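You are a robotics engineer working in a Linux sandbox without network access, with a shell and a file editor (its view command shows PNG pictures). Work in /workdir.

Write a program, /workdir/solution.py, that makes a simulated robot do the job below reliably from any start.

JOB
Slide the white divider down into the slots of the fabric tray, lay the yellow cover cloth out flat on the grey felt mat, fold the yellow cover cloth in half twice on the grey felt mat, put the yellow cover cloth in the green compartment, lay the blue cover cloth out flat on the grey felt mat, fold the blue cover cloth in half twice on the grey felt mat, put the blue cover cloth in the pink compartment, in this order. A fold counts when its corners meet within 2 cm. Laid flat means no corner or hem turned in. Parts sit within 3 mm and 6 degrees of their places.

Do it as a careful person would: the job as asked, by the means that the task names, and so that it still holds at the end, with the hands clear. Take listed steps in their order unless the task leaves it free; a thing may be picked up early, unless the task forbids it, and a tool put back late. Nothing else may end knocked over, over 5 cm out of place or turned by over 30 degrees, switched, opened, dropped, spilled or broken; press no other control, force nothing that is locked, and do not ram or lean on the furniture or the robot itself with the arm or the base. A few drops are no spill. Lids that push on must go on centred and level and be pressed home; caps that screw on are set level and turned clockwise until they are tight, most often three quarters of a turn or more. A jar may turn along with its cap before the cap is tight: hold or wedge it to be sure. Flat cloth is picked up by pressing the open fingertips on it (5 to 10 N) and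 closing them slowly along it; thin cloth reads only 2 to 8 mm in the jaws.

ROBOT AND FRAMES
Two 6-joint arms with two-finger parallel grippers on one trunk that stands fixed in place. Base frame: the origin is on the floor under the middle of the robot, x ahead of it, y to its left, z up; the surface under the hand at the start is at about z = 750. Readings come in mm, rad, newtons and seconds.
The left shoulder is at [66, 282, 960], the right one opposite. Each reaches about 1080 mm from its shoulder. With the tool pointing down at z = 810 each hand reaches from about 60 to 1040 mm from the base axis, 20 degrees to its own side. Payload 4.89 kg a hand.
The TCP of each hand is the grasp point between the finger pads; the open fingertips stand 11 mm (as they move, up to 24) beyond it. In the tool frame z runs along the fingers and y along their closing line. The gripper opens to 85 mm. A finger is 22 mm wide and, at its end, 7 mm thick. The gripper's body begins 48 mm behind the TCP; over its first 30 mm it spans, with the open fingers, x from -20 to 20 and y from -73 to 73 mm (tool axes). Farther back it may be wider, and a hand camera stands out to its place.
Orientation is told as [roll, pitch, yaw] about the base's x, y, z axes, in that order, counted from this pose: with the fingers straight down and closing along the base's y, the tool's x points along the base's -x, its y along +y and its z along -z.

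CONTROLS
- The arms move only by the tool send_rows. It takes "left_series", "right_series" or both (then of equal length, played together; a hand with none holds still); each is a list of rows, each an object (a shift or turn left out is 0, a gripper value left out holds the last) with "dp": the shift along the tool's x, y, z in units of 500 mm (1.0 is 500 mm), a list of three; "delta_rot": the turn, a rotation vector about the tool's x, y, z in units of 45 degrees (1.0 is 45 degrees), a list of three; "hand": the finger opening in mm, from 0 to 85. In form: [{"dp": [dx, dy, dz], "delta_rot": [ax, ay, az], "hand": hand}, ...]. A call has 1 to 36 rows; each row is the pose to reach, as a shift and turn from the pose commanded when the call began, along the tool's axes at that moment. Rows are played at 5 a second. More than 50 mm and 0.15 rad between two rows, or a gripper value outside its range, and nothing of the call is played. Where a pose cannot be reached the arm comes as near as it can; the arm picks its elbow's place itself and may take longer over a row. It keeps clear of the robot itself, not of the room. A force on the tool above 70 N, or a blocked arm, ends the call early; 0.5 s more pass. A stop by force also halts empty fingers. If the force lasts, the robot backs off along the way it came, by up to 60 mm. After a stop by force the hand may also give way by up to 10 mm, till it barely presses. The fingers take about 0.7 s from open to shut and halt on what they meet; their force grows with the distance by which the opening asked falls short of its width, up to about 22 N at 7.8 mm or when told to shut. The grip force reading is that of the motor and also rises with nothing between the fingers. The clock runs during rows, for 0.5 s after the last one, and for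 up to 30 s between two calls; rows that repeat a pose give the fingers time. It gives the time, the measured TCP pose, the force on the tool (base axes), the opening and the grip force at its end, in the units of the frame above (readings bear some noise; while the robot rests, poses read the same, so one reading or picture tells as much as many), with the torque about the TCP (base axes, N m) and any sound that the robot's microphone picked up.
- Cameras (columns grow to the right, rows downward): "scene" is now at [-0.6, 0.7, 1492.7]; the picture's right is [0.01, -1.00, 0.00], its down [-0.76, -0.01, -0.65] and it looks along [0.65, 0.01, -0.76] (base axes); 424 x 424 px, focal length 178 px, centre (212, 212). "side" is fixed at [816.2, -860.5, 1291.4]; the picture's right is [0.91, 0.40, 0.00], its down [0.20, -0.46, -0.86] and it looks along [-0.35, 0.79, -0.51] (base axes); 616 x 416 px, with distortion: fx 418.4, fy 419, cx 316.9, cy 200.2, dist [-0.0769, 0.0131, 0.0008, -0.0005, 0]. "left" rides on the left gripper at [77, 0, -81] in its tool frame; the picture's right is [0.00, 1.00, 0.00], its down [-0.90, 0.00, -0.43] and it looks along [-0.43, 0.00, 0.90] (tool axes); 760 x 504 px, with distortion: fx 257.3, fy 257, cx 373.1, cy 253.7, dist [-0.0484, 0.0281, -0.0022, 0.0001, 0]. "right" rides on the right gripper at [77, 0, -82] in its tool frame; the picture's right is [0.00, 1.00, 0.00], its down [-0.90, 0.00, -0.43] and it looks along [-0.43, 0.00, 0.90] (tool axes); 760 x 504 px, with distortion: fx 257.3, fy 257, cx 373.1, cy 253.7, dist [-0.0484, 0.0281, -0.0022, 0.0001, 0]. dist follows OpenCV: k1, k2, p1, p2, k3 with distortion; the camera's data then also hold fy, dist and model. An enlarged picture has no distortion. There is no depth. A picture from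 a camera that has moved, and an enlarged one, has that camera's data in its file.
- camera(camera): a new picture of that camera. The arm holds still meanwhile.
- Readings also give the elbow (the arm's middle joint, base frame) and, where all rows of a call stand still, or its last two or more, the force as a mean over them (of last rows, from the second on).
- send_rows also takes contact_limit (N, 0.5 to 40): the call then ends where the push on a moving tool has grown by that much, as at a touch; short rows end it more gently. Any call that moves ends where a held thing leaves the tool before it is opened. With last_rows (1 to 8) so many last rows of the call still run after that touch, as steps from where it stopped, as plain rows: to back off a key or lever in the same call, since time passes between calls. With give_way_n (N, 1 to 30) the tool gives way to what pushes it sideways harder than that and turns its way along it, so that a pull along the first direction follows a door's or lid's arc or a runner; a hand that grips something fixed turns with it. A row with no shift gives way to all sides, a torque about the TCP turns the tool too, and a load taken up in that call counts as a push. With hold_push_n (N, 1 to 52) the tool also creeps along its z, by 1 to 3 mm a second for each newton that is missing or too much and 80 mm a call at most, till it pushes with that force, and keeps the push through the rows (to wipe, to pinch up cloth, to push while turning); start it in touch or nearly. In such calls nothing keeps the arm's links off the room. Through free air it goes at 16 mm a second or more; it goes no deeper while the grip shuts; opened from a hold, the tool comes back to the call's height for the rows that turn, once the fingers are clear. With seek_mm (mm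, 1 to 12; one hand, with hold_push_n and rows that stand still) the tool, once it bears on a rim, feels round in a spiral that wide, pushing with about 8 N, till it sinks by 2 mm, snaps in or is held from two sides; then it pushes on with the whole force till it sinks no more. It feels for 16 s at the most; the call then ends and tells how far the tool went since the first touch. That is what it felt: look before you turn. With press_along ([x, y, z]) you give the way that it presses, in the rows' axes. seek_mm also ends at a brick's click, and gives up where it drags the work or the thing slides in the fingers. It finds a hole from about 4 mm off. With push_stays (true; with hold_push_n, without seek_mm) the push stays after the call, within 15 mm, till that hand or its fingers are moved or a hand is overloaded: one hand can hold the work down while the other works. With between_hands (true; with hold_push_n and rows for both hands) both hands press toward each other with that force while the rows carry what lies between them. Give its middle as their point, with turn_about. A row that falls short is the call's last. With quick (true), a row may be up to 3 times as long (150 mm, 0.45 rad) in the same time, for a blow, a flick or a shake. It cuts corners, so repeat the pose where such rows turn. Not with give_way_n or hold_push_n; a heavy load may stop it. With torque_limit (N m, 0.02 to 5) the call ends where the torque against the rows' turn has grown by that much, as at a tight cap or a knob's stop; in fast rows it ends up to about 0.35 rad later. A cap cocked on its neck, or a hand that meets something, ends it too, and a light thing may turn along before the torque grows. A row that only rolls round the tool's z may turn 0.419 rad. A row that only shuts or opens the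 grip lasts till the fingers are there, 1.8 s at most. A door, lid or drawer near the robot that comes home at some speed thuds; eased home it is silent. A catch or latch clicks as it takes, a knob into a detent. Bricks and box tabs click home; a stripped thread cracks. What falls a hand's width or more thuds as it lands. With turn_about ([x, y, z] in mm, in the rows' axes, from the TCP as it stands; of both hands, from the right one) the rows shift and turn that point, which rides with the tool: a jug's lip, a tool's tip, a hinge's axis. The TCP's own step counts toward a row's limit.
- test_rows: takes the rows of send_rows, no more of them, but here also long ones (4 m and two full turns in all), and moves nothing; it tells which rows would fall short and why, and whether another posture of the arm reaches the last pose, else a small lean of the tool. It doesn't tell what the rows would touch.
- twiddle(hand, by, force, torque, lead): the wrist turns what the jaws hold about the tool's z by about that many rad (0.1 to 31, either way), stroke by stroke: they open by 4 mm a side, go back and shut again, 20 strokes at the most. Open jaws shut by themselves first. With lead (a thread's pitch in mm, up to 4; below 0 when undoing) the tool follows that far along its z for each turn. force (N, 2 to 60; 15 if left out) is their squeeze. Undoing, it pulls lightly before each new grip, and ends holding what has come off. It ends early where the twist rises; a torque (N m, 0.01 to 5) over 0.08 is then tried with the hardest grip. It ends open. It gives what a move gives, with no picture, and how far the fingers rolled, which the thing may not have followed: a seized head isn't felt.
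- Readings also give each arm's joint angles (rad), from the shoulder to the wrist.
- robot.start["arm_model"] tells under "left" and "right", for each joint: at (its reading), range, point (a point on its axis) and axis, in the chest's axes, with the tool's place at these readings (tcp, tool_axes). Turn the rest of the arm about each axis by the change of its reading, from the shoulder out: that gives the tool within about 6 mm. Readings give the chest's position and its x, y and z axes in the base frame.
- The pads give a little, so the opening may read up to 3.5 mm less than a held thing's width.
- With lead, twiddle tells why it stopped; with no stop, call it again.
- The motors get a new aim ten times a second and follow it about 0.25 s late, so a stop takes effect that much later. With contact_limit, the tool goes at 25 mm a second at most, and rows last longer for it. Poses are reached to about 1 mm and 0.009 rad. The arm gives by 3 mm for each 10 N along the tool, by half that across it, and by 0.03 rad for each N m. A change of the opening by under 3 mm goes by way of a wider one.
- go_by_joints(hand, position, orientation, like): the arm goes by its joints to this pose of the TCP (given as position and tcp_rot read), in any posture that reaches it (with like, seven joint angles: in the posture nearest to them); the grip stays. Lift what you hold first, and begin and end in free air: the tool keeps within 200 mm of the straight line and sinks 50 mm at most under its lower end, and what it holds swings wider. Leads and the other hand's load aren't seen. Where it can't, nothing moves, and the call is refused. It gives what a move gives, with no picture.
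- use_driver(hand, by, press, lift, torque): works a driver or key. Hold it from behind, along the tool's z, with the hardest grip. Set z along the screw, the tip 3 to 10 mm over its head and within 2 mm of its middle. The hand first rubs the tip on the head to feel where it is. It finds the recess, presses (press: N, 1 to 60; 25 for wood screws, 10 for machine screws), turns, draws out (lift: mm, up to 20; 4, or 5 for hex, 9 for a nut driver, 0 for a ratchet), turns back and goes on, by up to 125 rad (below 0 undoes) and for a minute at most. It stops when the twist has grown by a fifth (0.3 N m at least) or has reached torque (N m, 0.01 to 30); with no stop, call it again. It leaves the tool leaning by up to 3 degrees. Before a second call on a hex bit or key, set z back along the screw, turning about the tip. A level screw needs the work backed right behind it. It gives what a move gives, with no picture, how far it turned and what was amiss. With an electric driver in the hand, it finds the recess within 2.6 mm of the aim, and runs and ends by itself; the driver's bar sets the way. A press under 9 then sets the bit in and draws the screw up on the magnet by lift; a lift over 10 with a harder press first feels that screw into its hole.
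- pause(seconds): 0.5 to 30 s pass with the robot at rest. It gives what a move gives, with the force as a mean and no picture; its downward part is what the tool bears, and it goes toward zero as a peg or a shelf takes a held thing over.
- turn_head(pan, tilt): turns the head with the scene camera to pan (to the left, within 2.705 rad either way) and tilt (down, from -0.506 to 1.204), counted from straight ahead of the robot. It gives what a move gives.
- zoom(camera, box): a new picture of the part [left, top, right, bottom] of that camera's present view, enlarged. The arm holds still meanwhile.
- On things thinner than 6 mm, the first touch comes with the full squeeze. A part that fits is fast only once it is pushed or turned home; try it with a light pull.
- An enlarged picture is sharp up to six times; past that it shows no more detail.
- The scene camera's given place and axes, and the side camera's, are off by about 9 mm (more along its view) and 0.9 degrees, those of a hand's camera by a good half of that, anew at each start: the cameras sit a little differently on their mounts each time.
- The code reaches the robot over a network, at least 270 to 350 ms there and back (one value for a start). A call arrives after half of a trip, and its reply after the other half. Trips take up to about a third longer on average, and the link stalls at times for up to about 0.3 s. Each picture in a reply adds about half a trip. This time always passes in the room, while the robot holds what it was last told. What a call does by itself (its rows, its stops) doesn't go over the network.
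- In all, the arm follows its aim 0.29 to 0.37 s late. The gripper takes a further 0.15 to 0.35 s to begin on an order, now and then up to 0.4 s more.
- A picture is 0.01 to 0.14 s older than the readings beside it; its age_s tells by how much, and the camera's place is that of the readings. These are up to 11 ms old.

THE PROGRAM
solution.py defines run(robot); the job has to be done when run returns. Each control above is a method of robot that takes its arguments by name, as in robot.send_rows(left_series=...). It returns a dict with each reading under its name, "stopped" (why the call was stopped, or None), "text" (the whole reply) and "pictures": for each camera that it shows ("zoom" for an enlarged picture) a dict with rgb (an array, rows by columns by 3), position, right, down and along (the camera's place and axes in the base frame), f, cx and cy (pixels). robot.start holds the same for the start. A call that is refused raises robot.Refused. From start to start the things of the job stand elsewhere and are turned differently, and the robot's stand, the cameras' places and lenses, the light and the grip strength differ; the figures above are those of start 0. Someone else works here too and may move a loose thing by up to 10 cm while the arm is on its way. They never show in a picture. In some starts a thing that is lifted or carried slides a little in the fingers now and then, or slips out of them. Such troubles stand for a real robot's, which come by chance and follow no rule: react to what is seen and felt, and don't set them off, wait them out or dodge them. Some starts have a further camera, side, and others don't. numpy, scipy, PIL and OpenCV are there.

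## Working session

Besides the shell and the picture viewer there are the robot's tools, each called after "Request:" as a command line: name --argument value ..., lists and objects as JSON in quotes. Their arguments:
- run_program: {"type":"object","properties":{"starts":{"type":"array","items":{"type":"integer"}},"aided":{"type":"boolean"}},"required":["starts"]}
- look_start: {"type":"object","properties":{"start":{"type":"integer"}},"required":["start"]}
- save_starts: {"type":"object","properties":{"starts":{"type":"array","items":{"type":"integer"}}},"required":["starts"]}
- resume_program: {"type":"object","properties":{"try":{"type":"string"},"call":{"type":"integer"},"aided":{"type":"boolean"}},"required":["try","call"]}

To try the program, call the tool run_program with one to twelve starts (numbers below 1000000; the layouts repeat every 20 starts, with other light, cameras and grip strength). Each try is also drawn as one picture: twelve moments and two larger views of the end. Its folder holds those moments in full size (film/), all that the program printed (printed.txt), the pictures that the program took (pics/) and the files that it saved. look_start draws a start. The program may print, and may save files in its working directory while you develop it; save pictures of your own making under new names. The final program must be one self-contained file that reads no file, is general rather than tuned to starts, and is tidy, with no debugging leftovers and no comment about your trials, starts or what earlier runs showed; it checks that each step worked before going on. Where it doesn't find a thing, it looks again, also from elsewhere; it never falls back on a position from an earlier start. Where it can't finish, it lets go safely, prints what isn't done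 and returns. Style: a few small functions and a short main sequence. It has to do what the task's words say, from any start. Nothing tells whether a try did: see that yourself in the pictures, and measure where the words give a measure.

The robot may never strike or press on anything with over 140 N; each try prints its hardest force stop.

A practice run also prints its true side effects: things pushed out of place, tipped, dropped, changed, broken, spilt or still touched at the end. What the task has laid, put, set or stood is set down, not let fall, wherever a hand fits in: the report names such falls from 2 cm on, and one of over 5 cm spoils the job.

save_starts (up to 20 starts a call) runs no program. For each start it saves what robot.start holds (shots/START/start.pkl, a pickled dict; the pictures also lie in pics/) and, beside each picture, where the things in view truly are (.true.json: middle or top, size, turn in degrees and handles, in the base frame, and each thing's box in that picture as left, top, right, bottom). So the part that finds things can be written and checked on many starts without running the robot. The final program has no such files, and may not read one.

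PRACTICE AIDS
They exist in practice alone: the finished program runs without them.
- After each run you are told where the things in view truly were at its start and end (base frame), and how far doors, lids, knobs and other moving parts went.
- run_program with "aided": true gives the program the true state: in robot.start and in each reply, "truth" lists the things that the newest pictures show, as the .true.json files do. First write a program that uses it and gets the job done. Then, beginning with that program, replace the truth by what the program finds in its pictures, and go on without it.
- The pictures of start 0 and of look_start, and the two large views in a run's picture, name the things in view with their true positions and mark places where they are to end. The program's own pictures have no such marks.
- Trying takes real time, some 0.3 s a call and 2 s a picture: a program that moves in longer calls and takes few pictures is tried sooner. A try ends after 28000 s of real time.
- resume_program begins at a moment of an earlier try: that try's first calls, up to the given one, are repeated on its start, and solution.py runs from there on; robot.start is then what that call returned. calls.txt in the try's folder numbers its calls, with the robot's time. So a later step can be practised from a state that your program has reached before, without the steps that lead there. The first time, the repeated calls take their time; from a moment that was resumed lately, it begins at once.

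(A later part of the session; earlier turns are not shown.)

```bash
cd /workdir; cat src/40_cloth.py
```

```text
# ---------------------------------------------------------------- seeing a cloth

CLOTH_COLOURS = {"yellow": Colour(55, 18, 0.41, 1.01), "blue": Colour(217, 25, 0.26, 1.01)}
CLOTH_SIDE = 277.0
TUCKED = 7.0
Corner = namedtuple("Corner", "tip inward angle bend index")


def cloth_in(view, colour, region, step=1.0):
    """The outline of the largest patch of that colour and of a cloth's size, a point each millimetre."""
    plan = Plan(view, region, step)
    found = [ring for ring in plan.outlines(plan.mask(CLOTH_COLOURS[colour]), closing=9, opening=3)
             if 9000 < area(ring) and Box.around(ring, 0).size[0] < 1.6 * CLOTH_SIDE]
    if not found:
        return None
    ring = gaussian_filter1d(found[0], 1.0, axis=0, mode="wrap")
    ring = np.vstack([ring, ring[:1]])
    run = np.r_[0, np.cumsum(distance(ring[1:], ring[:-1]))]
    return np.transpose([np.interp(np.arange(0, run[-1]), run, ring[:, k]) for k in (0, 1)])


def find_cloth(eyes, colour, near=None, z=None):
    """The cloth's whole outline, seen from straight above."""
    z = z or eyes.mat.z + 2
    for _ in range(4):
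        if near is None:
            near = eyes.search(lambda view: cloth_in(view, colour, TABLE.sized(560, 1080), 3.0),
                               f"{colour} cloth", eyes.mat.point([0, 300])).mean(0)
        view = eyes.look(near)
        outline = cloth_in(view, colour, square(near, 640, z))
        if outline is not None and view.shows(outline, z):
            return outline
        near = None if outline is None else Box.around(outline, z).centre
    raise Failed(f"the {colour} cloth could not be seen whole")


def side_from(outline, index, way):
    """Direction of the outline as it leaves a point, and how far it strays from a line."""
    points = outline[(index + way * np.arange(5, 36)) % len(outline)]
    centred = points - points.mean(0)
    direction = np.linalg.svd(centred)[2][0]
    direction *= np.sign(direction @ (points[-1] - points[0]))
    return direction, np.std(centred @ across(direction))


def corners_of(outline):
    """The outline's outward corners."""
    ahead, behind = np.roll(outline, -14, 0) - outline, np.roll(outline, 14, 0) - outline
    angles = (bearing(behind.T) - bearing(ahead.T)) % 360
    corners = []
    for index in np.flatnonzero((angles < 145) & (angles == minimum_filter1d(angles, 25, mode="wrap"))):
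        (first, bend_a), (second, bend_b) = (side_from(outline, index, way) for way in (1, -1))
        angle = (bearing(second) - bearing(first)) % 360
        if angle < 150:
            inward = heading(bearing(first) + angle / 2)
            corners.append(Corner(outline[index] - inward, inward, angle, max(bend_a, bend_b), index))
    return corners


def trueness(corner):
    """Near 1 for what looks like one of the cloth's own corners lying free."""
    width = 22 if corner.angle > 88 else 60
    return np.exp(-((corner.angle - 88) / width) ** 2 - (corner.bend / 3.0) ** 2)


def meeting_point(first, second):
    """Where the straight lines through two sets of points meet."""
    normals = [np.linalg.svd(points - points.mean(0), full_matrices=False)[2][1] for points in (first, second)]
    return np.linalg.solve(normals, [normal @ points.mean(0) for normal, points in zip(normals, (first, second))])


def quad_of(outline):
    """The four places where a spread cloth's edges would meet if its corners lay flat, anticlockwise."""
    count = len(outline)
    tips = [distance(outline, corner).argmin() for corner in Box.around(outline, 0).corners]
    return np.array([meeting_point(*(outline[(tip + way * np.arange(45, 150)) % count] for way in (1, -1)))
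                     for tip in tips])


def shortfalls(outline, corners):
    """How far the outline stays from each of these corners."""
    return distance(corners[:, None], outline).min(1)


def openness(outline):
    return area(outline) / CLOTH_SIDE ** 2


def lies_flat(outline, mat):
    """Whether the outline is the cloth's full square, with all four corners out, wholly on the mat."""
    if not 0.955 < openness(outline) < 1.06 or mat.outside(outline).max() > -3:
        return False
    quad = quad_of(outline)
    return distance(quad, np.roll(quad, 1, 0)).min() > CLOTH_SIDE - 14 and shortfalls(outline, quad).max() < TUCKED


# ---------------------------------------------------------------- pinching

CORNER_PINCHES = ((16.0, 60.0), (21.0, 62.0), (26.0, 60.0))
TOP_LAYER_PINCH = (42.0, 36.0)
THICK_GRIP = 3.6
RELEASE_HEIGHT = 25.0
HAND_PARTS = np.array([[0, 0, 52], [0, 45, 28], [0, -45, 28], [88, 0, 32], [-45, 0, 25]], float)


def level_of(xy, mat, tray):
    """The height of a cloth that lies at this place."""
    return FLOOR_Z + 12 if tray.outside(xy) < 0 else mat.z + 2 if mat.outside(xy) < 0 else TABLE.z + 1


def footprint(pose):
    """The corners of the patch that the open fingertips cover."""
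    return Box(pose.pos[:2], np.array([22, pose.grip + 14]), pose.angles[2], 0).corners


def clear_of_walls(pose, tray):
    return (tray.outside(footprint(pose)).min() > 12
            or any(floor_of(tray, name).outside(footprint(pose)).max() < -10 for name in FLOOR_PLACES))


def hands_clear(poses):
    """Whether two upright hands in these poses, with their cameras, keep apart."""
    left, right = (pose.pos[:2] + HAND_PARTS[:, :2] @ tool_axes(pose.angles)[:2, :2].T for pose in poses.values())
    return (distance(left[:, None], right) - HAND_PARTS[:, 2:] - HAND_PARTS[:, 2]).min() > 10


def corner_pose(corner, mat, tray, near_yaw, pinch_size):
    """Open fingers to both sides of the corner, set deeper if the mat's edge would lie between them."""
    depth, opening = pinch_size
    angles = aim(wrap(bearing(corner.inward), 180, near_yaw))
    poses = [tips_at(xy, level_of(xy, mat, tray) + 2, angles, width)
             for deeper, width in ((0, opening), (6, 0.75 * opening), (14, 0.7 * opening), (22, 0.7 * opening))
             for xy in [corner.tip + (depth + deeper) * corner.inward]]
    return next((pose for pose in poses if abs(np.sign(mat.outside(footprint(pose))).sum()) == 4), poses[0])


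def gather(arms, poses, final=0.0):
    """Presses the open fingertips on the cloth at these poses and shuts them slowly."""
    arms.move(raised(poses, 80))
    arms.move_exactly(raised(poses, 25), 1.5)
    arms.move(poses, speed=100)
    down = -tool_axes(next(iter(poses.values())).angles)[2]
    for _ in range(3):
        widest = max(arms.opening(hand) for hand in poses)
        shares = [1, 1, 1, *np.arange(widest - 10, 19, -10) / widest, 0, 0]
        rows = {hand: [arms.commanded[hand]._replace(grip=np.clip(share * arms.opening(hand), final, 85))
                       for share in shares] for hand in poses}
        if not arms.play(rows, hold_push_n=7.5, press_along=down.tolist()):
            return


def pinch(arms, poses, lift=45.0):
    """Pinches the cloth up at these poses and lifts it a little."""
    gather(arms, poses)
    arms.move({hand: pose.shifted(lift * UP)._replace(grip=0) for hand, pose in poses.items()}, speed=100, rest=2)
    if not all(map(arms.holds, poses)):
        raise Mishap("a pinch did not take")


def draw_out(arms, mat, hand, turn=0.0):
    """Lets the cloth hang from one hand and trails it across the mat; gives the place where it was let go."""
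    way = unit([1.0, -OUTWARD[hand]])
    now = arms.commanded[hand]
    angles = aim(np.clip(now.angles[2] + turn, -YAW_LIMIT, YAW_LIMIT))
    end = tips_at(mat.centre + 170 * way, mat.z + RELEASE_HEIGHT, angles)
    top = end.shifted(xyz(-385 * way, 365))
    arms.move({hand: Pose(xyz(now.pos + 0.2 * (top.pos - now.pos), max(now.pos[2], mat.z + 220)))},
              {hand: top, other(hand): parked(other(hand))}, rest=4)
    arms.move({hand: end}, speed=120, rest=1)
    arms.let_go([hand])
    return end.pos[:2]


def set_down(arms, mat):
    """Lays down whatever cloth the hands still hold and takes them clear."""
    holding = [hand for hand in HANDS if arms.holds(hand)]
    height = max((arms.pose(hand).pos[2] - tip_reach(0) - mat.z for hand in holding), default=0)
    kept = holding[:1] if height > 70 else []
    if 25 < height <= 70:
        arms.move(raised({hand: arms.commanded[hand] for hand in holding}, 25 - height), speed=100)
    arms.let_go([hand for hand in HANDS if hand not in kept])
    for hand in kept:
        arms.move({other(hand): parked(other(hand))})
        draw_out(arms, mat, hand)
    arms.park()


# ---------------------------------------------------------------- laying a cloth flat

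def draw(arms, mat, tray, corners, pinch_size):
    """Draws the cloth out by the first corner within reach; gives the place of a doubtful grip."""
    for corner in corners:
        for hand in (hand_for(corner.tip), other(hand_for(corner.tip))):
            turn = wrap(-45 * OUTWARD[hand] - bearing(-corner.inward))
            start = {hand: corner_pose(corner, mat, tray, np.clip(-turn / 2, -45, 45), pinch_size)}
            if clear_of_walls(start[hand], tray) and arms.can_reach(raised(start, 100), start):
                arms.move({other(hand): parked(other(hand))})
                pinch(arms, start)
                doubtful = arms.opening(hand) > THICK_GRIP or pinch_size == TOP_LAYER_PINCH
                return [draw_out(arms, mat, hand, turn)][:doubtful]
    raise Failed("no corner of the cloth is within reach")


def abreast(mat, x, gap, height, angles):
    return {hand: tips_at((x, mat.centre[1] + OUTWARD[hand] * gap / 2), mat.z + height, angles[hand]) for hand in HANDS}


def swing(starts, ends, steps=4):
    """Stages on which the hands rise and circle each other at a steady distance."""
    (middle, line), (goal, _) = (((poses["left"].pos + poses["right"].pos) / 2, poses["left"].pos - poses["right"].pos)
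                                 for poses in (starts, ends))
    turn, gap = wrap(90 - bearing(line)), np.linalg.norm(line[:2]) - 8
    return [{hand: Pose(xyz(middle[:2] + t * (goal - middle)[:2]
                            + OUTWARD[hand] * gap / 2 * heading(bearing(line) + t * turn),
                            middle[2] + np.sqrt(t) * (goal - middle)[2]), starts[hand].angles + aim(t * turn), 0)
             for hand in HANDS} for t in np.linspace(0, 1, steps + 1)[1:]]


def plan_spread(arms, mat, tray, pair, middle, pinch_size, over=False):
    """How both hands can take a pair of corners: their poses, the way up, the way to trail; or None."""
    pair = sorted(pair, key=lambda corner: -corner.tip[1])
    for left, right in (pair, pair[::-1]):
        line = left.tip - right.tip
        turn, way = wrap(90 - bearing(line)), np.sign(across(line) @ (middle - left.tip)) * (-1 if over else 1)
        starts = {hand: corner_pose(corner, mat, tray, -turn / 2, pinch_size)
                  for hand, corner in zip(HANDS, (left, right))}
        tops = abreast(mat, mat.centre[0] - 180 * way, 0, 296, {hand: aim() for hand in HANDS})
        rise = swing(starts, tops, 2 if abs(turn) < 25 else 4)
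        if (abs(turn) < 100 and hands_clear(starts) and all(clear_of_walls(pose, tray) for pose in starts.values())
                and arms.can_reach(raised(starts, 80), starts, *rise)):
            return starts, rise, way
    return None


def stretch(arms):
    """Parts the hands until the cloth between them is nearly taut; gives their distance."""
    start = dict(arms.commanded)
    steps = np.arange(2.5, max(340 - distance(start["left"].pos, start["right"].pos), 10) / 2, 2.5)
    arms.play({hand: [start[hand].shifted([0, OUTWARD[hand] * step, 0]) for step in steps] for hand in HANDS},
              contact_limit=1.5)
    return distance(arms.commanded["left"].pos, arms.commanded["right"].pos)


def spread(arms, mat, starts, rise, way):
    """Lifts the cloth by two corners, pulls it taut and trails it onto the mat; gives doubtful places."""
    pinch(arms, starts)
    thick = [hand for hand in HANDS if arms.opening(hand) > THICK_GRIP]
    arms.move(*rise, rest=3)
    gap = stretch(arms)
    ends = abreast(mat, mat.centre[0] + way * (CLOTH_SIDE / 2 - 10), gap - 6, RELEASE_HEIGHT,
                   {hand: pose.angles for hand, pose in rise[-1].items()})
    arms.move(ends, speed=110, rest=1)
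    arms.let_go(HANDS)
    return [ends[hand].pos[:2] for hand in (thick if 235 < gap < 295 else HANDS)]


def pair_merit(outline, a, b):
    """How much two corners look like the ends of one of the cloth's edges."""
    span = distance(a.tip, b.tip)
    along = min((a.index - b.index) % len(outline), (b.index - a.index) % len(outline))
    if not 170 < span < 1.1 * CLOTH_SIDE:
        return -np.inf
    return (min(span / CLOTH_SIDE, 1) + 0.5 * np.exp(-((along - CLOTH_SIDE) / 30) ** 2)
            + 0.2 * abs(a.tip[1] - b.tip[1]) / span)


def unfold(arms, mat, tray, outline, doubts, chance, pinch_size, afresh):
    """Spreads the cloth by two corners if it can, else draws it out by one; gives the doubtful places."""
    corners, middle = corners_of(outline), outline.mean(0)
    worth = {corner.index: trueness(corner) + 0.1 * chance.random()
             - 0.7 * any(distance(corner.tip, place) < 50 for place in doubts) for corner in corners}
    pairs = sorted(((pair_merit(outline, a, b) + worth[a.index] + worth[b.index], (a, b))
                    for a, b in itertools.combinations(corners, 2)), key=lambda entry: -entry[0])
    if not afresh and mat.outside(middle) < 0 and openness(outline) > 0.3:
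        for merit, pair in pairs:
            plan = merit > 1.7 and plan_spread(arms, mat, tray, pair, middle, pinch_size)
            if plan:
                return spread(arms, mat, *plan)
    anywhere = [Corner(middle - pinch_size[0] * heading(yaw), heading(yaw), 180, 0, 0) for yaw in (0, 90)]
    return draw(arms, mat, tray, sorted(corners, key=lambda corner: -worth[corner.index]) + anywhere, pinch_size)


def squared(quad, mat):
    """The corners of the fully spread cloth, on the mat, that lie nearest to these."""
    spokes = (quad - quad.mean(0)) @ [1, 1j]
    yaw = np.degrees(np.angle(spokes @ (-1j) ** np.arange(4)))
    corners = mat.local(quad.mean(0) + (CLOTH_SIDE + 3) / np.sqrt(2) * heading(yaw + 90 * np.arange(4)).T)
    room = mat.size / 2 - 12
    return mat.point(corners - np.maximum(corners.max(0) - room, 0) - np.minimum(corners.min(0) + room, 0))


def rub(arms, starts, ends):
    """Presses the shut fingertips on the cloth and drags it from the starts to the ends."""
    length = max(distance(starts[hand].pos, ends[hand].pos) for hand in starts)
    arms.play({hand: [pose.shifted(share * (ends[hand].pos - pose.pos)) for share in (0, 0, 0, *eased(length / 6), 1)]
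               for hand, pose in starts.items()}, hold_push_n=3.5)


def smooth(arms, mat, outline, untuck):
    """Strokes the corners outward, two at a time; tips that are tucked under are first dragged inward."""
    quad = quad_of(outline)
    goals, short = squared(quad, mat), np.minimum(shortfalls(outline, quad), 35)
    ways = np.array([unit(quad.mean(0) - corner) for corner in quad])
    drags = np.where((short > TUCKED - 1) & untuck, 14 + 1.2 * np.maximum(short, 8), 0)
    depths = np.where(drags > 0, 23 + np.maximum(short, 8), 42)
    for pair in np.argsort(quad[:, 0]).reshape(2, 2):
        index = dict(zip(HANDS, pair[np.argsort(-quad[pair, 1])]))

        def tips(corners, depth, height, hands=HANDS):
            places = corners + np.reshape(depth, (-1, 1)) * ways
            return {hand: tips_at(places[i], mat.z + height, aim(wrap(bearing(ways[i]), 180)))
                    for hand, i in index.items() if hand in hands}

        arms.move(tips(quad, depths, 60))
        tucked = [hand for hand, i in index.items() if drags[i]]
        if tucked:
            arms.move(tips(quad, depths, 4, tucked), speed=80)
            rub(arms, tips(quad, depths, 4, tucked), tips(quad, depths + drags, 4, tucked))
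        arms.move(tips(quad, depths + drags, 10), tips(quad, 11 + drags, 4), speed=70)
        rub(arms, tips(quad, 11 + drags, 4), tips(goals, 11, 4))
        arms.move(raised(arms.commanded, 55))


def worth_smoothing(outline, mat, before):
    """Whether strokes may flatten the cloth, given how open it was before each of the last ones."""
    share = openness(outline)
    if share < 0.8 or mat.outside(outline).max() > 8 or len(before) > 3:
        return False
    tucked = shortfalls(outline, quad_of(outline)).max() > TUCKED - 1
    return not before or share > 0.88 and (tucked or share > before[-1] + 0.02)


def lay_flat(arms, eyes, tray, colour, near=None, folded=False):
    """Works on the cloth until it is seen to lie flat on the mat; gives its outline."""
    mat, chance = eyes.mat, np.random.default_rng(0)
    doubts, history, smoothed, misses = [], [], [], 0
    for _ in range(60):
        outline = find_cloth(eyes, colour, near)
        share, near = openness(outline), outline.mean(0)
        if lies_flat(outline, mat):
            return outline
        try:
            if worth_smoothing(outline, mat, smoothed):
                smoothed.append(share)
                smooth(arms, mat, outline, untuck=len(smoothed) > 1)
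                continue
            history.append(share)
            afresh = share < 0.9 and len(history) > 3 and max(history[-3:]) < max(history[:-3]) + 0.1
            top_only = folded or afresh and share < 0.6 and chance.random() < 0.5
            history, smoothed = [] if afresh else history, []
            doubts = unfold(arms, mat, tray, outline, doubts, chance,
                            TOP_LAYER_PINCH if top_only else CORNER_PINCHES[misses % 3], afresh or folded)
            near, folded, misses = mat.centre, False, max(misses - 1, 0)
        except Mishap:
            set_down(arms, mat)
            misses += 1
    raise Failed(f"the {colour} cloth could not be laid flat")
```

```bash
cd /workdir; cat src/50_fold.py src/60_main.py dev/hooks.py dev/restore.py dev/all.py dev/t.sh dev/last.sh dev/build.sh
```

```text
# ---------------------------------------------------------------- folding and stowing

HALF_SIDE = CLOTH_SIDE / 2
MIDDLE_OPENING = 40.0
END_PINCH = (20.0, 64.0)
STACK_PINCH = (25.0, 70.0)
END_LEAN = 16.0
LAYING_HEIGHT = 16.0
BEYOND = 0.0


def edge_point(outline, start, way):
    """Where the outline is met on the way out from a point within it."""
    ahead = outline[(outline - start) @ way > 0]
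    near_line = ahead[np.abs((ahead - start) @ across(way)) < 25]
    return start + way * np.median((near_line - start) @ way)


def is_rectangle(outline, size, mat):
    """Whether the outline is a rectangle of about that size on the mat, with no layer far astray."""
    excess = np.sort(Box.around(outline, mat.z).size) - np.sort(size)
    return (excess.min() > -12 and excess.max() < 16 and mat.outside(outline).max() < 0
            and shortfalls(outline, fit_box(outline, mat.z).corners).max() < 13)


def trail(arms, ends, way, rise):
    """Lifts hanging cloth that high over these poses, brushes its hems backward and lays it down on a slope."""
    runs, rises = np.cumsum([0, 15, 1.1 * (rise - 37), 110]), [0, 1, rise - 35, rise]

    def back(run):
        return {hand: pose.shifted(xyz(-run * way, np.interp(run, runs, rises))) for hand, pose in ends.items()}

    top = raised(back(runs[-1]), 12)
    arms.move({hand: Pose(xyz(arms.commanded[hand].pos, pose.pos[2])) for hand, pose in top.items()}, speed=100)
    arms.move(top, back(runs[-1]), speed=120, rest=3)
    arms.follow([back(runs[-1] * (1 - share)) for share in eased(runs[-1] / 14)])


def fold_once(arms, eyes, colour, outline):
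    """Lifts the cloth by its middle line and lays it down halved, with its open edge to the left."""
    mat, quad = eyes.mat, quad_of(outline)
    near, *_, far = sorted((quad + np.roll(quad, 1, 0)) / 2, key=lambda middle: middle[0])
    line, way = unit(far - near), heading(-90)
    starts = {hand: tips_at(edge_point(outline, (near + far) / 2, side * line) - 13 * side * line,
                            mat.z + 4, aim(bearing(line)), MIDDLE_OPENING) for hand, side in OUTWARD.items()}
    pinch(arms, starts)
    span = distance(starts["left"].pos, starts["right"].pos) - 2
    trail(arms, {hand: tips_at(mat.centre + 95 * way + [side * span / 2, 0], mat.z + 14, aim())
                 for hand, side in OUTWARD.items()}, way, HALF_SIDE - MIDDLE_OPENING / 2 - 7)
    arms.let_go(HANDS, 22)
    outline = find_cloth(eyes, colour, mat.centre)
    if not is_rectangle(outline, (CLOTH_SIDE, HALF_SIDE), mat):
        raise Mishap("the first fold came out askew")
    return outline


def inward_for(hand, yaw):
    """The way into folded cloth from that hand's corner of its near end."""
    return heading(yaw - 45 * OUTWARD[hand])


def near_corner(outline, hand, yaw):
    return outline[np.argmin(outline @ inward_for(hand, yaw))]


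def holding_end(left, span, yaw, z):
    """Both hands, leaning apart, on the near end of folded cloth; left is the place of the left fingertips."""
    return {hand: tips_at(left - (hand == "right") * span * heading(yaw + 90), z,
                          aim(bearing(inward_for(hand, yaw)), -END_LEAN)) for hand in HANDS}


def take_end(arms, mat, outline, pinch_size):
    """Pinches all layers at both corners of the folded cloth's near end; gives the hands' distance."""
    (depth, opening), yaw = pinch_size, fit_box(outline, mat.z).facing(0).yaw
    left, right = (near_corner(outline, hand, yaw) + depth * inward_for(hand, yaw) for hand in HANDS)
    holds = holding_end(left, distance(left, right), bearing(left - right) - 90, mat.z + 9)
    arms.move({"right": holds["right"].shifted([0, -110, 110])})
    pinch(arms, {"left": tips_at(left, mat.z + 5, aim(holds["left"].angles[2]), opening)}, lift=4)
    arms.move({"left": holds["left"]}, speed=40)
    pinch(arms, {"right": tips_at(right + 4 * inward_for("right", yaw), mat.z + 8, holds["right"].angles, opening)}, lift=4)
    if not arms.holds("left"):
        raise Mishap("a pinch did not take")
    return distance(left, right)


def take_end_surely(arms, eyes, colour, outline, pinch_size):
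    for _ in range(3):
        try:
            return take_end(arms, eyes.mat, outline, pinch_size)
        except Mishap:
            set_down(arms, eyes.mat)
            outline = find_cloth(eyes, colour, eyes.mat.centre)
    raise Mishap("the end of the folded cloth could not be taken")


def corner_below(arms, eyes, hand, colour):
    """The near corner of the cloth that lies below a hand, as that hand's camera sees it."""
    plan = Plan(eyes.wide(hand), square(arms.pose(hand).pos[:2], 260, eyes.mat.z + 4))
    for outline in plan.outlines(plan.mask(CLOTH_COLOURS[colour]), closing=5, opening=3)[:1]:
        return near_corner(outline, hand, 0)
    raise Mishap("the lower half of the cloth is not in sight")


def pat(arms, hand, tip, inward, z):
    """Presses the loose corners down on each other."""
    over, above, on = ({hand: tips_at(tip + depth * inward, z + height, aim(bearing(inward)))}
                       for depth, height in ((30, 90), (28, 36), (14, 14)))
    arms.move({**over, other(hand): parked(other(hand))})
    arms.move(above, on, speed=80)
    arms.follow([on] * 7, hold_push_n=8)
    arms.move(over)


def fold_again(arms, eyes, colour, outline):
    """Lifts the halved cloth by one end, lays the other end down and draws the held end back over it."""
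    mat, depth = eyes.mat, END_PINCH[0]
    span = take_end_surely(arms, eyes, colour, outline, END_PINCH)
    grip = mat.centre + [-75, span / 2]

    def over(run, height, yaw=0.0):
        return holding_end(grip + run * heading(yaw), span, yaw, mat.z + height)

    trail(arms, over(200, 90), heading(0), CLOTH_SIDE - 95)
    probe(arms, eyes, "trailed")
    arms.move(over(150, 90), over(100, 84), over(55, 58), speed=80, rest=2)
    left, right = (corner_below(arms, eyes, hand, colour) for hand in HANDS)
    probe(arms, eyes, "measured")
    yaw = np.clip(bearing(left - right) - 90, -12, 12)
    grip = left + (depth - BEYOND) * inward_for("left", yaw)
    arms.move(over(15, 34, yaw), over(0, LAYING_HEIGHT, yaw), speed=50, rest=2)
    probe(arms, eyes, "laid")
    arms.let_go(HANDS, 24)
    outline = find_cloth(eyes, colour, mat.centre)
    pat(arms, "left", near_corner(outline, "left", yaw), inward_for("left", yaw), mat.z)
    outline = find_cloth(eyes, colour, mat.centre)
    if not is_rectangle(outline, (HALF_SIDE, HALF_SIDE), mat):
        raise Mishap("the second fold came out askew")
    return outline


def probe(arms, eyes, tag):
    pass


def stow(arms, eyes, colour, outline, floor):
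    """Carries the folded cloth by its loose end and lays it into the compartment."""
    span = take_end_surely(arms, eyes, colour, outline, STACK_PINCH)
    yaw = floor.facing(0).yaw
    hang = HALF_SIDE - STACK_PINCH[0] / np.sqrt(2)
    grip = floor.centre + (HALF_SIDE / 2 - hang - 3) * heading(yaw) + span / 2 * heading(yaw + 90)

    def over(run, height):
        return holding_end(grip + run * heading(yaw), span, yaw, FLOOR_Z + height)

    clear = raised(arms.commanded, hang + 60)
    arms.move({hand: pose.shifted([90, 0, 0]) for hand, pose in clear.items()}, over(hang - 8, hang + 70), speed=110, rest=3)
    arms.move(over(hang - 8, hang + 6), speed=80, rest=1)
    probe(arms, eyes, "hanging")
    arms.follow([over((hang - 8) * (1 - t), 18 + (hang - 12) * (1 - t) * (1 + 0.4 * t)) for t in eased(12)])
    arms.let_go(HANDS, 24)
    outline = find_cloth(eyes, colour, floor.centre, FLOOR_Z + 10)
    pat(arms, "right", near_corner(outline, "left", yaw), inward_for("left", yaw), FLOOR_Z)
    outline = find_cloth(eyes, colour, floor.centre, FLOOR_Z + 10)
    if floor.outside(outline).max() > 12 or area(outline) < 0.7 * HALF_SIDE ** 2:
        raise Mishap("the cloth does not lie in its compartment")


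def put_away(arms, eyes, tray, colour, compartment):
    """Flattens, folds and stows one cloth, beginning again wherever a step has not worked; gives the tray."""
    for attempt in range(6):
        outline = lay_flat(arms, eyes, tray, colour, eyes.mat.centre if attempt else None, folded=attempt > 0)
        try:
            outline = fold_once(arms, eyes, colour, outline)
            outline = fold_again(arms, eyes, colour, outline)
            tray = find_tray(eyes, tray)
            stow(arms, eyes, colour, outline, floor_of(tray, compartment))
            return tray
        except Mishap:
            set_down(arms, eyes.mat)
    raise Failed(f"the {colour} cloth could not be folded and stowed")


# ---------------------------------------------------------------- the job

CLOTHS = {"yellow": "green", "blue": "pink"}


def give_up(arms):
    """Sets down what the hands hold, where they stand, and takes them clear."""
    with suppress(Mishap):
        for hand in filter(arms.holds, HANDS):
            arms.move({hand: Pose(xyz(arms.commanded[hand].pos, TABLE.z + 35))}, speed=60, contact_limit=4)
    with suppress(Mishap):
        arms.let_go(HANDS)
        arms.park()


def run(robot):
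    arms = Arms(robot)
    to_do = ["divider in the tray"] + [f"{colour} cloth in the {name} compartment" for colour, name in CLOTHS.items()]
    try:
        eyes = Eyes(arms)
        tray = fit_divider(arms, eyes)
        to_do.pop(0)
        for colour, compartment in CLOTHS.items():
            tray = put_away(arms, eyes, tray, colour, compartment)
            to_do.pop(0)
        arms.park()
    except (Failed, Mishap, robot.Refused) as trouble:
        give_up(arms)
        print(f"Stopped: {trouble}. Not done: {'; '.join(to_do) or 'nothing'}.")

# ======================= development only =======================
import os, time, pickle, json, functools
_T0 = time.time()
_LOG = open("log.txt", "w", buffering=1)
_S = dict(now=0, n=0, reply=None, view=None, pic=0, step="")


def log(*a):
    print(f"{_S['now']:5.0f} #{_S['n']}", *a, file=_LOG)


def start_no():
    return int(os.getcwd().rsplit("start", 1)[1].split("_")[0])


def run_no():
    return int(os.path.basename(os.getcwd()).split("_")[0])


def truth(name):
    for t in (_S["reply"] or {}).get("truth") or []:
        if t["name"].startswith(name):
            return t


class Logged:
    """Robot wrapper that logs every stop and refusal."""
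    def __init__(self, robot):
        self._r = robot; self.start = robot.start; self.Refused = robot.Refused
    def __getattr__(self, name):
        f = getattr(self._r, name)
        def call(**kw):
            _S["n"] += 1
            r = f(**kw)
            _S["now"] = r.get("time", _S["now"])
            if name in ("zoom", "camera"):
                _S["reply"] = r
            if name != "test_rows":
                extra = [l for l in r["text"].split("\n") if not l.startswith(("time", "left_", "right_", "chest", "head", "left joints", "right joints"))]
                if r.get("stopped") or (extra and name not in ("camera", "zoom")):
                    txt = ' | '.join(extra)
                    if "as much as was asked" not in txt and (r.get("stopped") or not txt.startswith("stops so far") or "|" in txt):
                        log(f"!! {txt[:120]} w={r['left_grip_width']},{r['right_grip_width']}")
            return r
        return call


def guarded(fn):
    def run(robot):
        import traceback
        try:
            fn(Logged(robot))
            log("END")
        except Exception:
            log("EXC", traceback.format_exc())
    return run


def picture(view, region, tag, marks=(), tc=None, size=460):
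    plan = Plan(view, region, region.size[0] / size)
    im = np.ascontiguousarray(np.clip(plan.rgb, 0, 255).astype(np.uint8)[:size, :size, ::-1])
    def px(p):
        q = (region.local(p) + region.size / 2) / plan.step
        return int(round(q[1])), int(round(q[0]))
    for c in marks:
        cv2.line(im, px(c.tip), px(c.tip + 16 * c.inward), (255, 255, 0), 1)
        cv2.putText(im, f"{trueness(c):.1f}", px(c.tip - 14 * c.inward + [3, -10]), 0, 0.45, (255, 255, 0), 1)
    for i, p in enumerate([] if tc is None else tc):
        cv2.circle(im, px(p[:2]), 4, (255, 0, 255), 1)
    _S["pic"] += 1
    cv2.putText(im, f"{start_no()}.{_S['pic']} {tag}", (4, 20), 0, 0.7, (0, 0, 255), 2)
    cv2.imwrite(f"v{_S['pic']:02d}.jpg", im, [cv2.IMWRITE_JPEG_QUALITY, 93])


def wrapped(name, after=None, before=None, owner=None):
    fn = getattr(owner, name) if owner else globals()[name]
    @functools.wraps(fn)
    def w(*a, **k):
        if before: before(*a, **k)
        r = fn(*a, **k)
        if after: after(r, *a, **k)
        return r
    setattr(owner, name, w) if owner else globals().__setitem__(name, w)


def rnd(x, n=0):
    return str(np.round(x, n).astype(int if n == 0 else float).tolist()).replace(" ", "")


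def _seen(o, eyes, colour, near=None, z=None):
    t = truth(colour); tc = None if t is None else np.array(t["own_corners"])
    box = fit_box(o, 0); A = area(o) / CLOTH_SIDE ** 2; step = _S["step"]
    msg = f"SEEN v{_S['pic'] + 1} {colour} after {step} A={A:.2f}"
    if A > 0.8:
        q = quad_of(o); msg += f" sh{rnd(distance(q[:, None], o).min(1))} {rnd(distance(q, np.roll(q, 1, 0)))}"
    elif step in ("fold1", "fold2", "stow"):
        msg += f" box{rnd(box.size)} around{rnd(Box.around(o, 0).size)} short{rnd(shortfalls(o, box.corners))} dent{box.outside(o).min():.0f}"
    if t:
        D = distance(tc[:, None], tc)
        msg += f" | open {t['lies_open']} top {t['top_z']:.0f}"
        if step == "fold1": msg += f" GAPS {rnd(np.sort(np.diag(np.roll(D, 1, 1)))[:2])}"
        elif step in ("fold2", "stow"): msg += f" SPREAD {D.max():.0f} flat{distance(tc[:, None, :2], tc[:, :2]).max():.0f} {rnd(tc - [*tc[:, :2].mean(0), 750])}"
        elif A > 0.8:
            q = quad_of(o); order = distance(q[:, None], tc[:, :2]).argmin(1)
            msg += f" err{rnd(distance(q, tc[order, :2]))} z{rnd(tc[order, 2] - 754)}"
    log(msg)
    small = step in ("fold2", "stow") and A < 0.35
    region = square(o.mean(0), 240, 756) if small else square(eyes.mat.centre if eyes.mat.outside(o.mean(0)) < 0 else o.mean(0), 460, 756)
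    picture(_S["view"], region, f"{step} {A:.2f}", [] if step in ("fold1", "fold2", "stow") else corners_of(o), tc)
    with open(f"v{_S['pic']:02d}.pkl", "wb") as f:
        pickle.dump(dict(o=o, tc=tc, step=step, colour=colour), f)


def _step(tag):
    return lambda *a, **k: _S.update(step=tag)


def tried(name, tag=None):
    fn = globals()[name]
    @functools.wraps(fn)
    def w(*a, **k):
        if tag: _S["step"] = tag
        if _S["now"] > LIMIT: raise Failed("dev time limit")
        try:
            r = fn(*a, **k)
        except Mishap as e:
            log("MISHAP", name, str(e)[:70], "w", a[0].opening("left"), a[0].opening("right"))
            if tag in ("fold1", "fold2", "stow"): log("RESULT", tag, False)
            raise
        if tag in ("fold1", "fold2", "stow"): log("RESULT", tag, True)
        return r
    globals()[name] = w


def _pinched(ok, arms, poses, *a, **k):
    log("PINCH", _S["step"], *[f"{h[0]}{rnd(p.pos[:2])}y{p.angles[2]:.0f}o{p.grip:.0f} w{arms.opening(h)} g{arms.readings[h + '_grasp_force']:.0f}" for h, p in poses.items()])


LIMIT = 1e9
wrapped("zoom", lambda v, *a, **k: _S.update(view=v), owner=Eyes)
wrapped("find_cloth", _seen)
wrapped("pinch", _pinched)
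wrapped("stretch", lambda g, arms: log(f"STRETCH {g:.0f} w", arms.opening("left"), arms.opening("right")))
for _n, _t in (("draw", "draw"), ("smooth", "iron"), ("spread", "spread"), ("fold_once", "fold1"), ("fold_again", "fold2"), ("stow", "stow")):
    tried(_n, _t)
tried("take_end")
wrapped("lay_flat", before=_step("start"), after=lambda *a, **k: log("FLAT"))
wrapped("find_tray", lambda t, eyes, *a: log("TRAY", rnd(t.centre, 1), round(t.yaw, 2), "mat", rnd(eyes.mat.centre, 1), round(eyes.mat.z, 1), "true", (truth("fabric") or {}).get("centre")))
wrapped("find_stand", lambda s, *a: log("STAND", rnd(s.centre, 1), round(s.yaw, 1), rnd(s.size, 1), "true", [(truth("white") or {}).get(k) for k in ("centre", "yaw")]))
wrapped("held_offset", lambda o, arms, *a: log("OFFSET", rnd(o, 1), "w", arms.opening("right")))
wrapped("slide_in", lambda r, arms, hand, slot: log("SLID", r, rnd(arms.pose(hand).pos - slot.pos, 1), arms.readings[hand + "_contact_force"]))
wrapped("divider_is_home", lambda r, *a: log("HOME", r))
wrapped("give_up", before=lambda *a: log("GIVEUP", __import__("traceback").format_exc()[-400:].replace("\n", " | ")))


def _followed(r, arms, rows, **k):
    if k.get("hold_push_n") == 8:
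        log("PAT z", [round(arms.pose(h).pos[2] - tip_reach(0) - 754, 1) for h in rows[0]])


wrapped("follow", _followed, owner=Arms)


def keep(view, tag):
    im = np.ascontiguousarray(view.rgb[..., ::-1]); h, w = im.shape[:2]; m = min(h, w)
    im = cv2.resize(im[(h - m) // 2:(h + m) // 2, (w - m) // 2:(w + m) // 2], (460, 460))
    _S["pic"] += 1
    cv2.putText(im, f"{start_no()}.{_S['pic']} {tag}", (4, 20), 0, 0.7, (0, 0, 255), 2)
    cv2.imwrite(f"v{_S['pic']:02d}.jpg", im)


def probe(arms, eyes, tag):
    keep(eyes.zoom("left", [123, 40, 623, 440]), tag)
    t = truth(_S["colour"]); tip = fingertips(arms.pose("left")._replace(grip=0))
    log("PROBE", tag, "tip", rnd(tip), t and rnd(np.array(t["own_corners"]) - [*tip[:2], 754]), "w", arms.opening("left"), arms.opening("right"))


wrapped("find_cloth", before=lambda eyes, colour, *a: _S.update(colour=colour))
wrapped("corner_below", lambda c, arms, eyes, hand, colour: log("BELOW", hand, rnd(c - fingertips(arms.pose("left")._replace(grip=0))[:2])))

import glob
from PIL import Image

def load_picture(path):
    d = json.load(open(path[:-3] + "json")); d["rgb"] = np.asarray(Image.open(path).convert("RGB"))
    return d

def restored_eyes(arms, run):
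    folder = f"/workdir/runs/{run}"
    eyes = Eyes.__new__(Eyes); eyes.arms, eyes.robot = arms, arms and arms.robot
    cache = folder + "/eyes.pkl"
    if not os.path.exists(cache):
        mat = find_mat(View(load_picture(folder + "/pics/000_scene.png"))); mounts, gains = {}, {}
        for hand in HANDS:
            pics = [load_picture(f) for f in sorted(glob.glob(f"{folder}/pics/*_{hand}.png"))[1:6]]
            mounts[hand], mat = fit_mount(pics, mat)
            grey = np.median(Plan(View(pics[-1], mounts[hand]), mat.sized(300, 300), step=4.0).rgb.reshape(-1, 3), axis=0)
            gains[hand] = grey.mean() / grey
        pickle.dump((mounts, gains, tuple(mat)), open(cache, "wb"))
    eyes.mounts, eyes.gains, mat = pickle.load(open(cache, "rb")); eyes.mat = Box(*mat)
    eyes.scene = View(load_picture(folder + "/pics/000_scene.png")); eyes.mounts["scene"] = np.zeros(6); eyes.gains["scene"] = grey_gains(eyes.scene, eyes.mat)
    return eyes


def snap(arms, camera, box, tag):
    im = np.ascontiguousarray(np.asarray(arms.robot.zoom(camera=camera, box=list(box))["pictures"]["zoom"]["rgb"])[..., ::-1])
    h, w = im.shape[:2]; m = min(h, w)
    im = cv2.resize(im[(h - m) // 2:(h + m) // 2, (w - m) // 2:(w + m) // 2], (460, 460))
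    _S["pic"] += 1
    cv2.putText(im, f"{start_no()}.{_S['pic']} {tag}", (4, 20), 0, 0.7, (0, 0, 255), 2)
    cv2.imwrite(f"v{_S['pic']:02d}.jpg", im)


def side_snap(arms, point, half, tag):
    if "side" not in _S:
        _S["side"] = View(load_picture(glob.glob(f"/workdir/runs/03*_start{start_no()}/pics/000_side.png")[0]))
    v = _S["side"]; c = v.pixels(np.array(point, float)); r = half * v.focal[0] / distance(point, v.pos)
    snap(arms, "side", [int(c[0] - 1.48 * r), int(c[1] - r), int(c[0] + 1.48 * r), int(c[1] + r)], tag)


def saved_outline(run, number):
    return pickle.load(open(f"/workdir/runs/{run}/v{number:02d}.pkl", "rb"))["o"]

LIMIT = 1300
run = guarded(run)
#!/bin/bash
# t.sh 'FILES' 'dict(...), dict(...)' : one parameter set for each of the next runs
cd /workdir; N=$(ls runs | tail -1 | cut -c1-3); echo "BASE = $((10#$N + 1))
PARAMS = [$2]" > dev/p.py; dev/build.sh dev/restore.py $(for f in $1; do echo dev/$f.py; done) dev/p.py
#!/bin/bash
# last.sh N SIZE COLS : logs and pictures of the last N runs
cd /workdir; D=$(ls -d runs/* | tail -$1); for d in $D; do echo $d; grep -v "END" $d/log.txt | cut -c7-220; done; python3 dev/pick.py $2 $3 $(for d in $D; do ls $d/v*.jpg; done); date
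#!/bin/bash
cd /workdir; cat src/[1-8]*.py dev/hooks.py "$@" > solution.py; python3 -m py_compile solution.py
```

```bash
cd /workdir; cat dev/c0.py dev/c1.py dev/c3.py
```

```text
EDGE = 405.0
TILT_IN, TILT_OUT, OVERHANG, SIDE, SPLAY = 46.0, 50.0, 16.0, 13.0, 11.0
LAY_Z, OVER, FORWARD = 12.0, 0.0, 5.0


def jaw_at(xy, z, angles, opening):
    """The pose that brings the tip of the lower finger's pad to a point."""
    closing = tool_axes(angles)[:, 1]
    return tips_at(xy, z, angles, opening).shifted(closing * np.sign(closing[2]) * opening / 2)


def corner_toward(outline, way):
    return outline[np.argmax(outline @ way)]


def pinch_against(arms, poses, toward):
    """Shuts the fingers on the mat so that the one on that side stays where it is."""
    arms.move(raised(poses, 80))
    arms.move_exactly(raised(poses, 25), 1.5)
    arms.move(poses, speed=100)
    pose = next(iter(poses.values()))
    widths = [pose.grip] * 3 + list(np.arange(pose.grip - 8, 7, -8)) + [0, 0, 0]
    arms.play({hand: [arms.commanded[hand].shifted(xyz(toward * (pose.grip - max(w, 6)) / 2, 0))._replace(grip=w) for w in widths] for hand in poses},
              hold_push_n=7.5, press_along=(-tool_axes(pose.angles)[2]).tolist())
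    log("AGAINST", [arms.opening(h) for h in poses])


def clamping(hand, yaw, tilt):
    """Tool angles for holding an edge flat: pointing along the bearing yaw, tilted that far from upright."""
    turn = Rotation.from_euler("ZXY", [yaw - 90 * OUTWARD[hand], OUTWARD[hand] * tilt, -SPLAY], degrees=True)
    return turn.as_euler("xyz", degrees=True)


def redrape(arms, eyes, colour, outline):
    mat = eyes.mat
    box = fit_box(outline, mat.z).facing(0); u, v = box.axes
    starts = {h: tips_at(box.point([s * (box.size[0] / 2 - 13), -box.size[1] / 2]), mat.z + 5, aim(box.yaw), 40) for h, s in OUTWARD.items()}
    pinch_against(arms, starts, v)
    arms.move(raised(arms.commanded, 30), speed=80)
    span = box.size[0] - 28
    way = heading(-90)
    trail(arms, {hand: tips_at([EDGE - OVERHANG + 13 + (hand == "left") * span, mat.centre[1] - 75], mat.z + 14, aim()) for hand in HANDS},
          way, HALF_SIDE - MIDDLE_OPENING / 2 - 7)
    arms.let_go(HANDS, 22)
    _S["step"] = "fold1"
    return find_cloth(eyes, colour, mat.centre - [100, 0])


def fold_again(arms, eyes, colour, outline):
    mat = eyes.mat
    box = fit_box(outline, mat.z).facing(0); u, v = box.axes
    near = {"left": corner_toward(outline, v - u), "right": box.point(box.size / 2 * [-1, -1])}
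    K1 = corner_toward(outline, u + v)
    log("CORNERS", rnd([*near.values(), K1]), round(box.yaw, 1))
    at = {h: np.array([EDGE - 3, near[h][1] - OUTWARD[h] * SIDE]) for h in HANDS}
    depth = {h: at[h][0] - near[h][0] + FORWARD for h in HANDS}

    def jaws(dx, z, w, tilt=TILT_IN):
        return {h: jaw_at(at[h] + [dx, 0], TABLE.z + z, clamping(h, box.yaw, tilt), w) for h in HANDS}

    arms.move({h: p.shifted([0, 30 * OUTWARD[h], 0]) for h, p in jaws(20, 120, 50, 15).items()}, jaws(-26, 16, 50, 38), jaws(-22, -24, 50, 40))
    arms.move(jaws(-3, -22, 50, 42), speed=60)
    probe(arms, eyes, "under")
    arms.move(jaws(-3, -8, 50, 45), jaws(-1, 2, 50), jaws(FORWARD, 6, 50), speed=40)
    probe(arms, eyes, "up")
    widths = [50, 50, 38, 26, 14, 0, 0, 0]
    arms.play({h: [jaws(FORWARD, 7, w)[h]._replace(grip=g) for w, g in zip(widths, widths[1:] + [0])] for h in HANDS})
    probe(arms, eyes, "shut")
    at = {h: at[h] + [FORWARD, 0] for h in HANDS}
    run = (K1 - at["left"]) @ u - depth["left"]

    def stage(t, short, z, shift=np.zeros(2)):
        return {h: tips_at(at[h] + (run - short) * t * u + shift, mat.z + z + 2 * (h == "right"),
                           clamping(h, box.yaw, TILT_IN - t * (TILT_IN + TILT_OUT))) for h in HANDS}

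    arms.follow([stage(t, 35, np.interp(t, [0, 0.4, 0.65, 1], [8, 80, 80, 36])) for t in eased(16)])
    arms.move(arms.commanded, rest=2)
    probe(arms, eyes, "over")
    plan = Plan(eyes.wide("left"), square(K1, 160, mat.z + 3))
    seen = corner_toward(plan.outlines(plan.mask(CLOTH_COLOURS[colour]), closing=5, opening=3)[0], v + u)
    log("BELOW", rnd(seen), "was", rnd(K1), "depth", depth)
    goal = seen - (depth["left"] - OVER) * u - SIDE * v
    arms.move(stage(1, 0, LAY_Z, goal - (at["left"] + run * u)), speed=50, rest=2)
    probe(arms, eyes, "laid")
    here = {h: fingertips(arms.commanded[h]._replace(grip=0)) for h in HANDS}
    out = lambda dx, dz, w: {h: jaw_at(here[h][:2] + dx * u, here[h][2] + dz, arms.commanded[h].angles, w) for h in HANDS}
    arms.follow([out(0, 1, 12), out(0, 2, 24), out(0, 2, 36), out(0, 2, 40), out(0, 2, 40), out(0, 2, 40)])
    probe(arms, eyes, "open")
    arms.move(out(28, 3, 40), speed=50)
    probe(arms, eyes, "out")
    arms.move(out(42, 40, 40), {h: Pose(arms.commanded[h].pos + [0, 40 * OUTWARD[h], 130], aim(-90 * OUTWARD[h])) for h in HANDS})
    return find_cloth(eyes, colour, mat.centre)


def stow(arms, eyes, colour, outline, floor):
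    mat = eyes.mat
    box = fit_box(outline, mat.z).facing(0); u, v = box.axes
    span = box.size[1] - 30
    yaw = floor.facing(0).yaw
    pinch_against(arms, {h: tips_at(box.point([-box.size[0] / 2 + 5, s * span / 2]), mat.z + 9, clamping(h, box.yaw, 0), 48) for h, s in OUTWARD.items()}, u)
    grip = np.mean([fingertips(arms.commanded[h]._replace(grip=0))[:2] for h in HANDS], axis=0)
    hang = (box.point([box.size[0] / 2, 0]) - grip) @ u
    log("HANG", hang)

    def swung(toe, z, yaw, t, up=0):
        run, height = np.interp(t, [0, 0.3, 0.6, 1], [hang, 0.84 * hang, 0.58 * hang, 0.12 * hang]), np.interp(t, [0, 0.3, 0.6, 1], [12, 0.42 * hang, 0.68 * hang, hang + 4])
        return {h: tips_at(toe - run * heading(yaw) + s * span / 2 * heading(yaw + 90), z + height + up, clamping(h, yaw, 35 * t)) for h, s in OUTWARD.items()}

    toe, goal = grip + hang * u, floor.centre + (HALF_SIDE / 2 + 3) * heading(yaw)
    arms.follow([swung(toe, mat.z, box.yaw, t) for t in eased(10)])
    arms.move(swung(toe, mat.z, box.yaw, 1, 60), swung(goal - 10 * heading(yaw), FLOOR_Z, yaw, 1, 60), speed=110, rest=3)
    probe(arms, eyes, "hanging")
    arms.move(swung(goal - 10 * heading(yaw), FLOOR_Z, yaw, 1, 10), swung(goal, FLOOR_Z, yaw, 1), speed=60)
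    arms.follow([swung(goal, FLOOR_Z, yaw, 1 - t) for t in eased(12)])
    arms.let_go(HANDS, 20)
    return find_cloth(eyes, colour, floor.centre, FLOOR_Z + 8)


def probe(arms, eyes, tag):
    keep(eyes.zoom("left", [173, 110, 573, 470]), tag)
    t = truth(_S["colour"]); tip = fingertips(arms.pose("left")._replace(grip=arms.opening("left")))
    log("PROBE", tag, "tip", rnd(tip - [0, 0, 754]), t and rnd(np.array(t["own_corners"]) - [0, 0, 754]), "w", arms.opening("left"), arms.opening("right"), "F", arms.readings["left_contact_force"])


tried("fold_again", "fold2")
tried("stow", "stow")

@guarded
def run(robot):
    P = PARAMS[run_no() - BASE]; log("PARAMS", P); globals().update(P.get("g", {}))
    src = P["src"]
    arms = Arms(robot); eyes = restored_eyes(arms, src); mat = eyes.mat; colour = _S["colour"] = P.get("colour", "yellow")
    tray = Box(np.array([633.4, -314.8]), TRAY_SIZE, 0.2, FLOOR_Z)
    outline = saved_outline(src, P["v"])
    outline = redrape(arms, eyes, colour, outline)
    outline = fold_again(arms, eyes, colour, outline)
    stow(arms, eyes, colour, outline, floor_of(tray, CLOTHS[colour]))

PIN, WIDE, INSET, END, THICK, PUSH = 30.0, 42.0, 16.0, 1, 5.5, 6.0

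def scoop(arms, pins, yaw, end, z):
    def jaws(w, grip=None):
        tilt = -end * min(np.degrees(np.arcsin(THICK / (w + 7))), 13)
        poses = {}
        for h in HANDS:
            a = clamping(h, yaw, tilt); n = tool_axes(a)[:, 1]; n = n * np.sign(n[:2] @ heading(yaw)) * end
            poses[h] = tips_at(pins[h], z, a, w).shifted(n * w / 2)._replace(grip=w if grip is None else grip)
        return poses
    first = jaws(WIDE)
    arms.move(raised(first, 80)); arms.move_exactly(raised(first, 20), 1.5); arms.move(raised(first, 3), speed=80)
    widths = [WIDE] * 3 + list(np.arange(WIDE - 6, 11, -6)) + [10] * 4
    grips = widths[1:-4] + [0] * 5
    off = {h: arms.commanded[h].pos - first[h].pos for h in HANDS}
    arms.play({h: [jaws(w, g)[h].shifted(off[h]) for w, g in zip(widths, grips)] for h in HANDS}, hold_push_n=PUSH,
              press_along=(-tool_axes(first["left"].angles)[2]).tolist() if SHARED else [0, 0, 1])
    log("SCOOP", [arms.opening(h) for h in HANDS], [arms.readings[h + "_grasp_force"] for h in HANDS])

SHARED = False

def stow(arms, eyes, colour, outline, floor):
    mat = eyes.mat
    box = fit_box(outline, mat.z).facing(0); u, v = box.axes
    span = box.size[1] - 2 * INSET
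    yaw = floor.facing(0).yaw
    scoop(arms, {h: box.point([END * (box.size[0] / 2 - PIN), s * span / 2]) for h, s in OUTWARD.items()}, box.yaw, END, mat.z + THICK + 2)
    grip = np.mean([fingertips(arms.commanded[h]._replace(grip=0))[:2] for h in HANDS], axis=0)
    hang = box.size[0] - PIN + 5
    probe(arms, eyes, "pinched")

    def swung(toe, z, yaw, t, up=0, lean=0):
        run, height = np.interp(t, [0, 0.3, 0.6, 1], [hang, 0.84 * hang, 0.58 * hang, 0.12 * hang]), np.interp(t, [0, 0.3, 0.6, 1], [12, 0.42 * hang, 0.68 * hang, hang + 2])
        tilt = lean if END > 0 else 10 + 25 * t
        return {h: tips_at(toe + END * run * heading(yaw) + s * span / 2 * heading(yaw + 90), z + height + up, clamping(h, yaw, tilt)) for h, s in OUTWARD.items()}

    toe, goal = grip - END * hang * u, floor.centre - END * (HALF_SIDE / 2 + 3) * heading(yaw)
    arms.follow([swung(toe, mat.z, box.yaw, t, lean=-13 * (1 - t)) for t in eased(10)])
    arms.move(swung(toe, mat.z, box.yaw, 1, 60), swung(goal + END * 10 * heading(yaw), FLOOR_Z, yaw, 1, 60), speed=110, rest=3)
    probe(arms, eyes, "hanging")
    arms.move(swung(goal + END * 10 * heading(yaw), FLOOR_Z, yaw, 1, 10), swung(goal, FLOOR_Z, yaw, 1), speed=60)
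    arms.follow([swung(goal, FLOOR_Z, yaw, 1 - t, lean=12 * t) for t in eased(12)])
    probe(arms, eyes, "laid")
    arms.let_go(HANDS, 30)
    return find_cloth(eyes, colour, floor.centre, FLOOR_Z + 8)

tried("stow", "stow")

@guarded
def run(robot):
    P = PARAMS[run_no() - BASE]; log("PARAMS", P); globals().update(P)
    arms = Arms(robot); eyes = restored_eyes(arms, "093_start29"); mat = eyes.mat; colour = _S["colour"] = "yellow"
    tray = Box(np.array([633.4, -314.8]), TRAY_SIZE, 0.2, FLOOR_Z)
    stow(arms, eyes, colour, saved_outline("104_start29", 9), floor_of(tray, CLOTHS[colour]))
```

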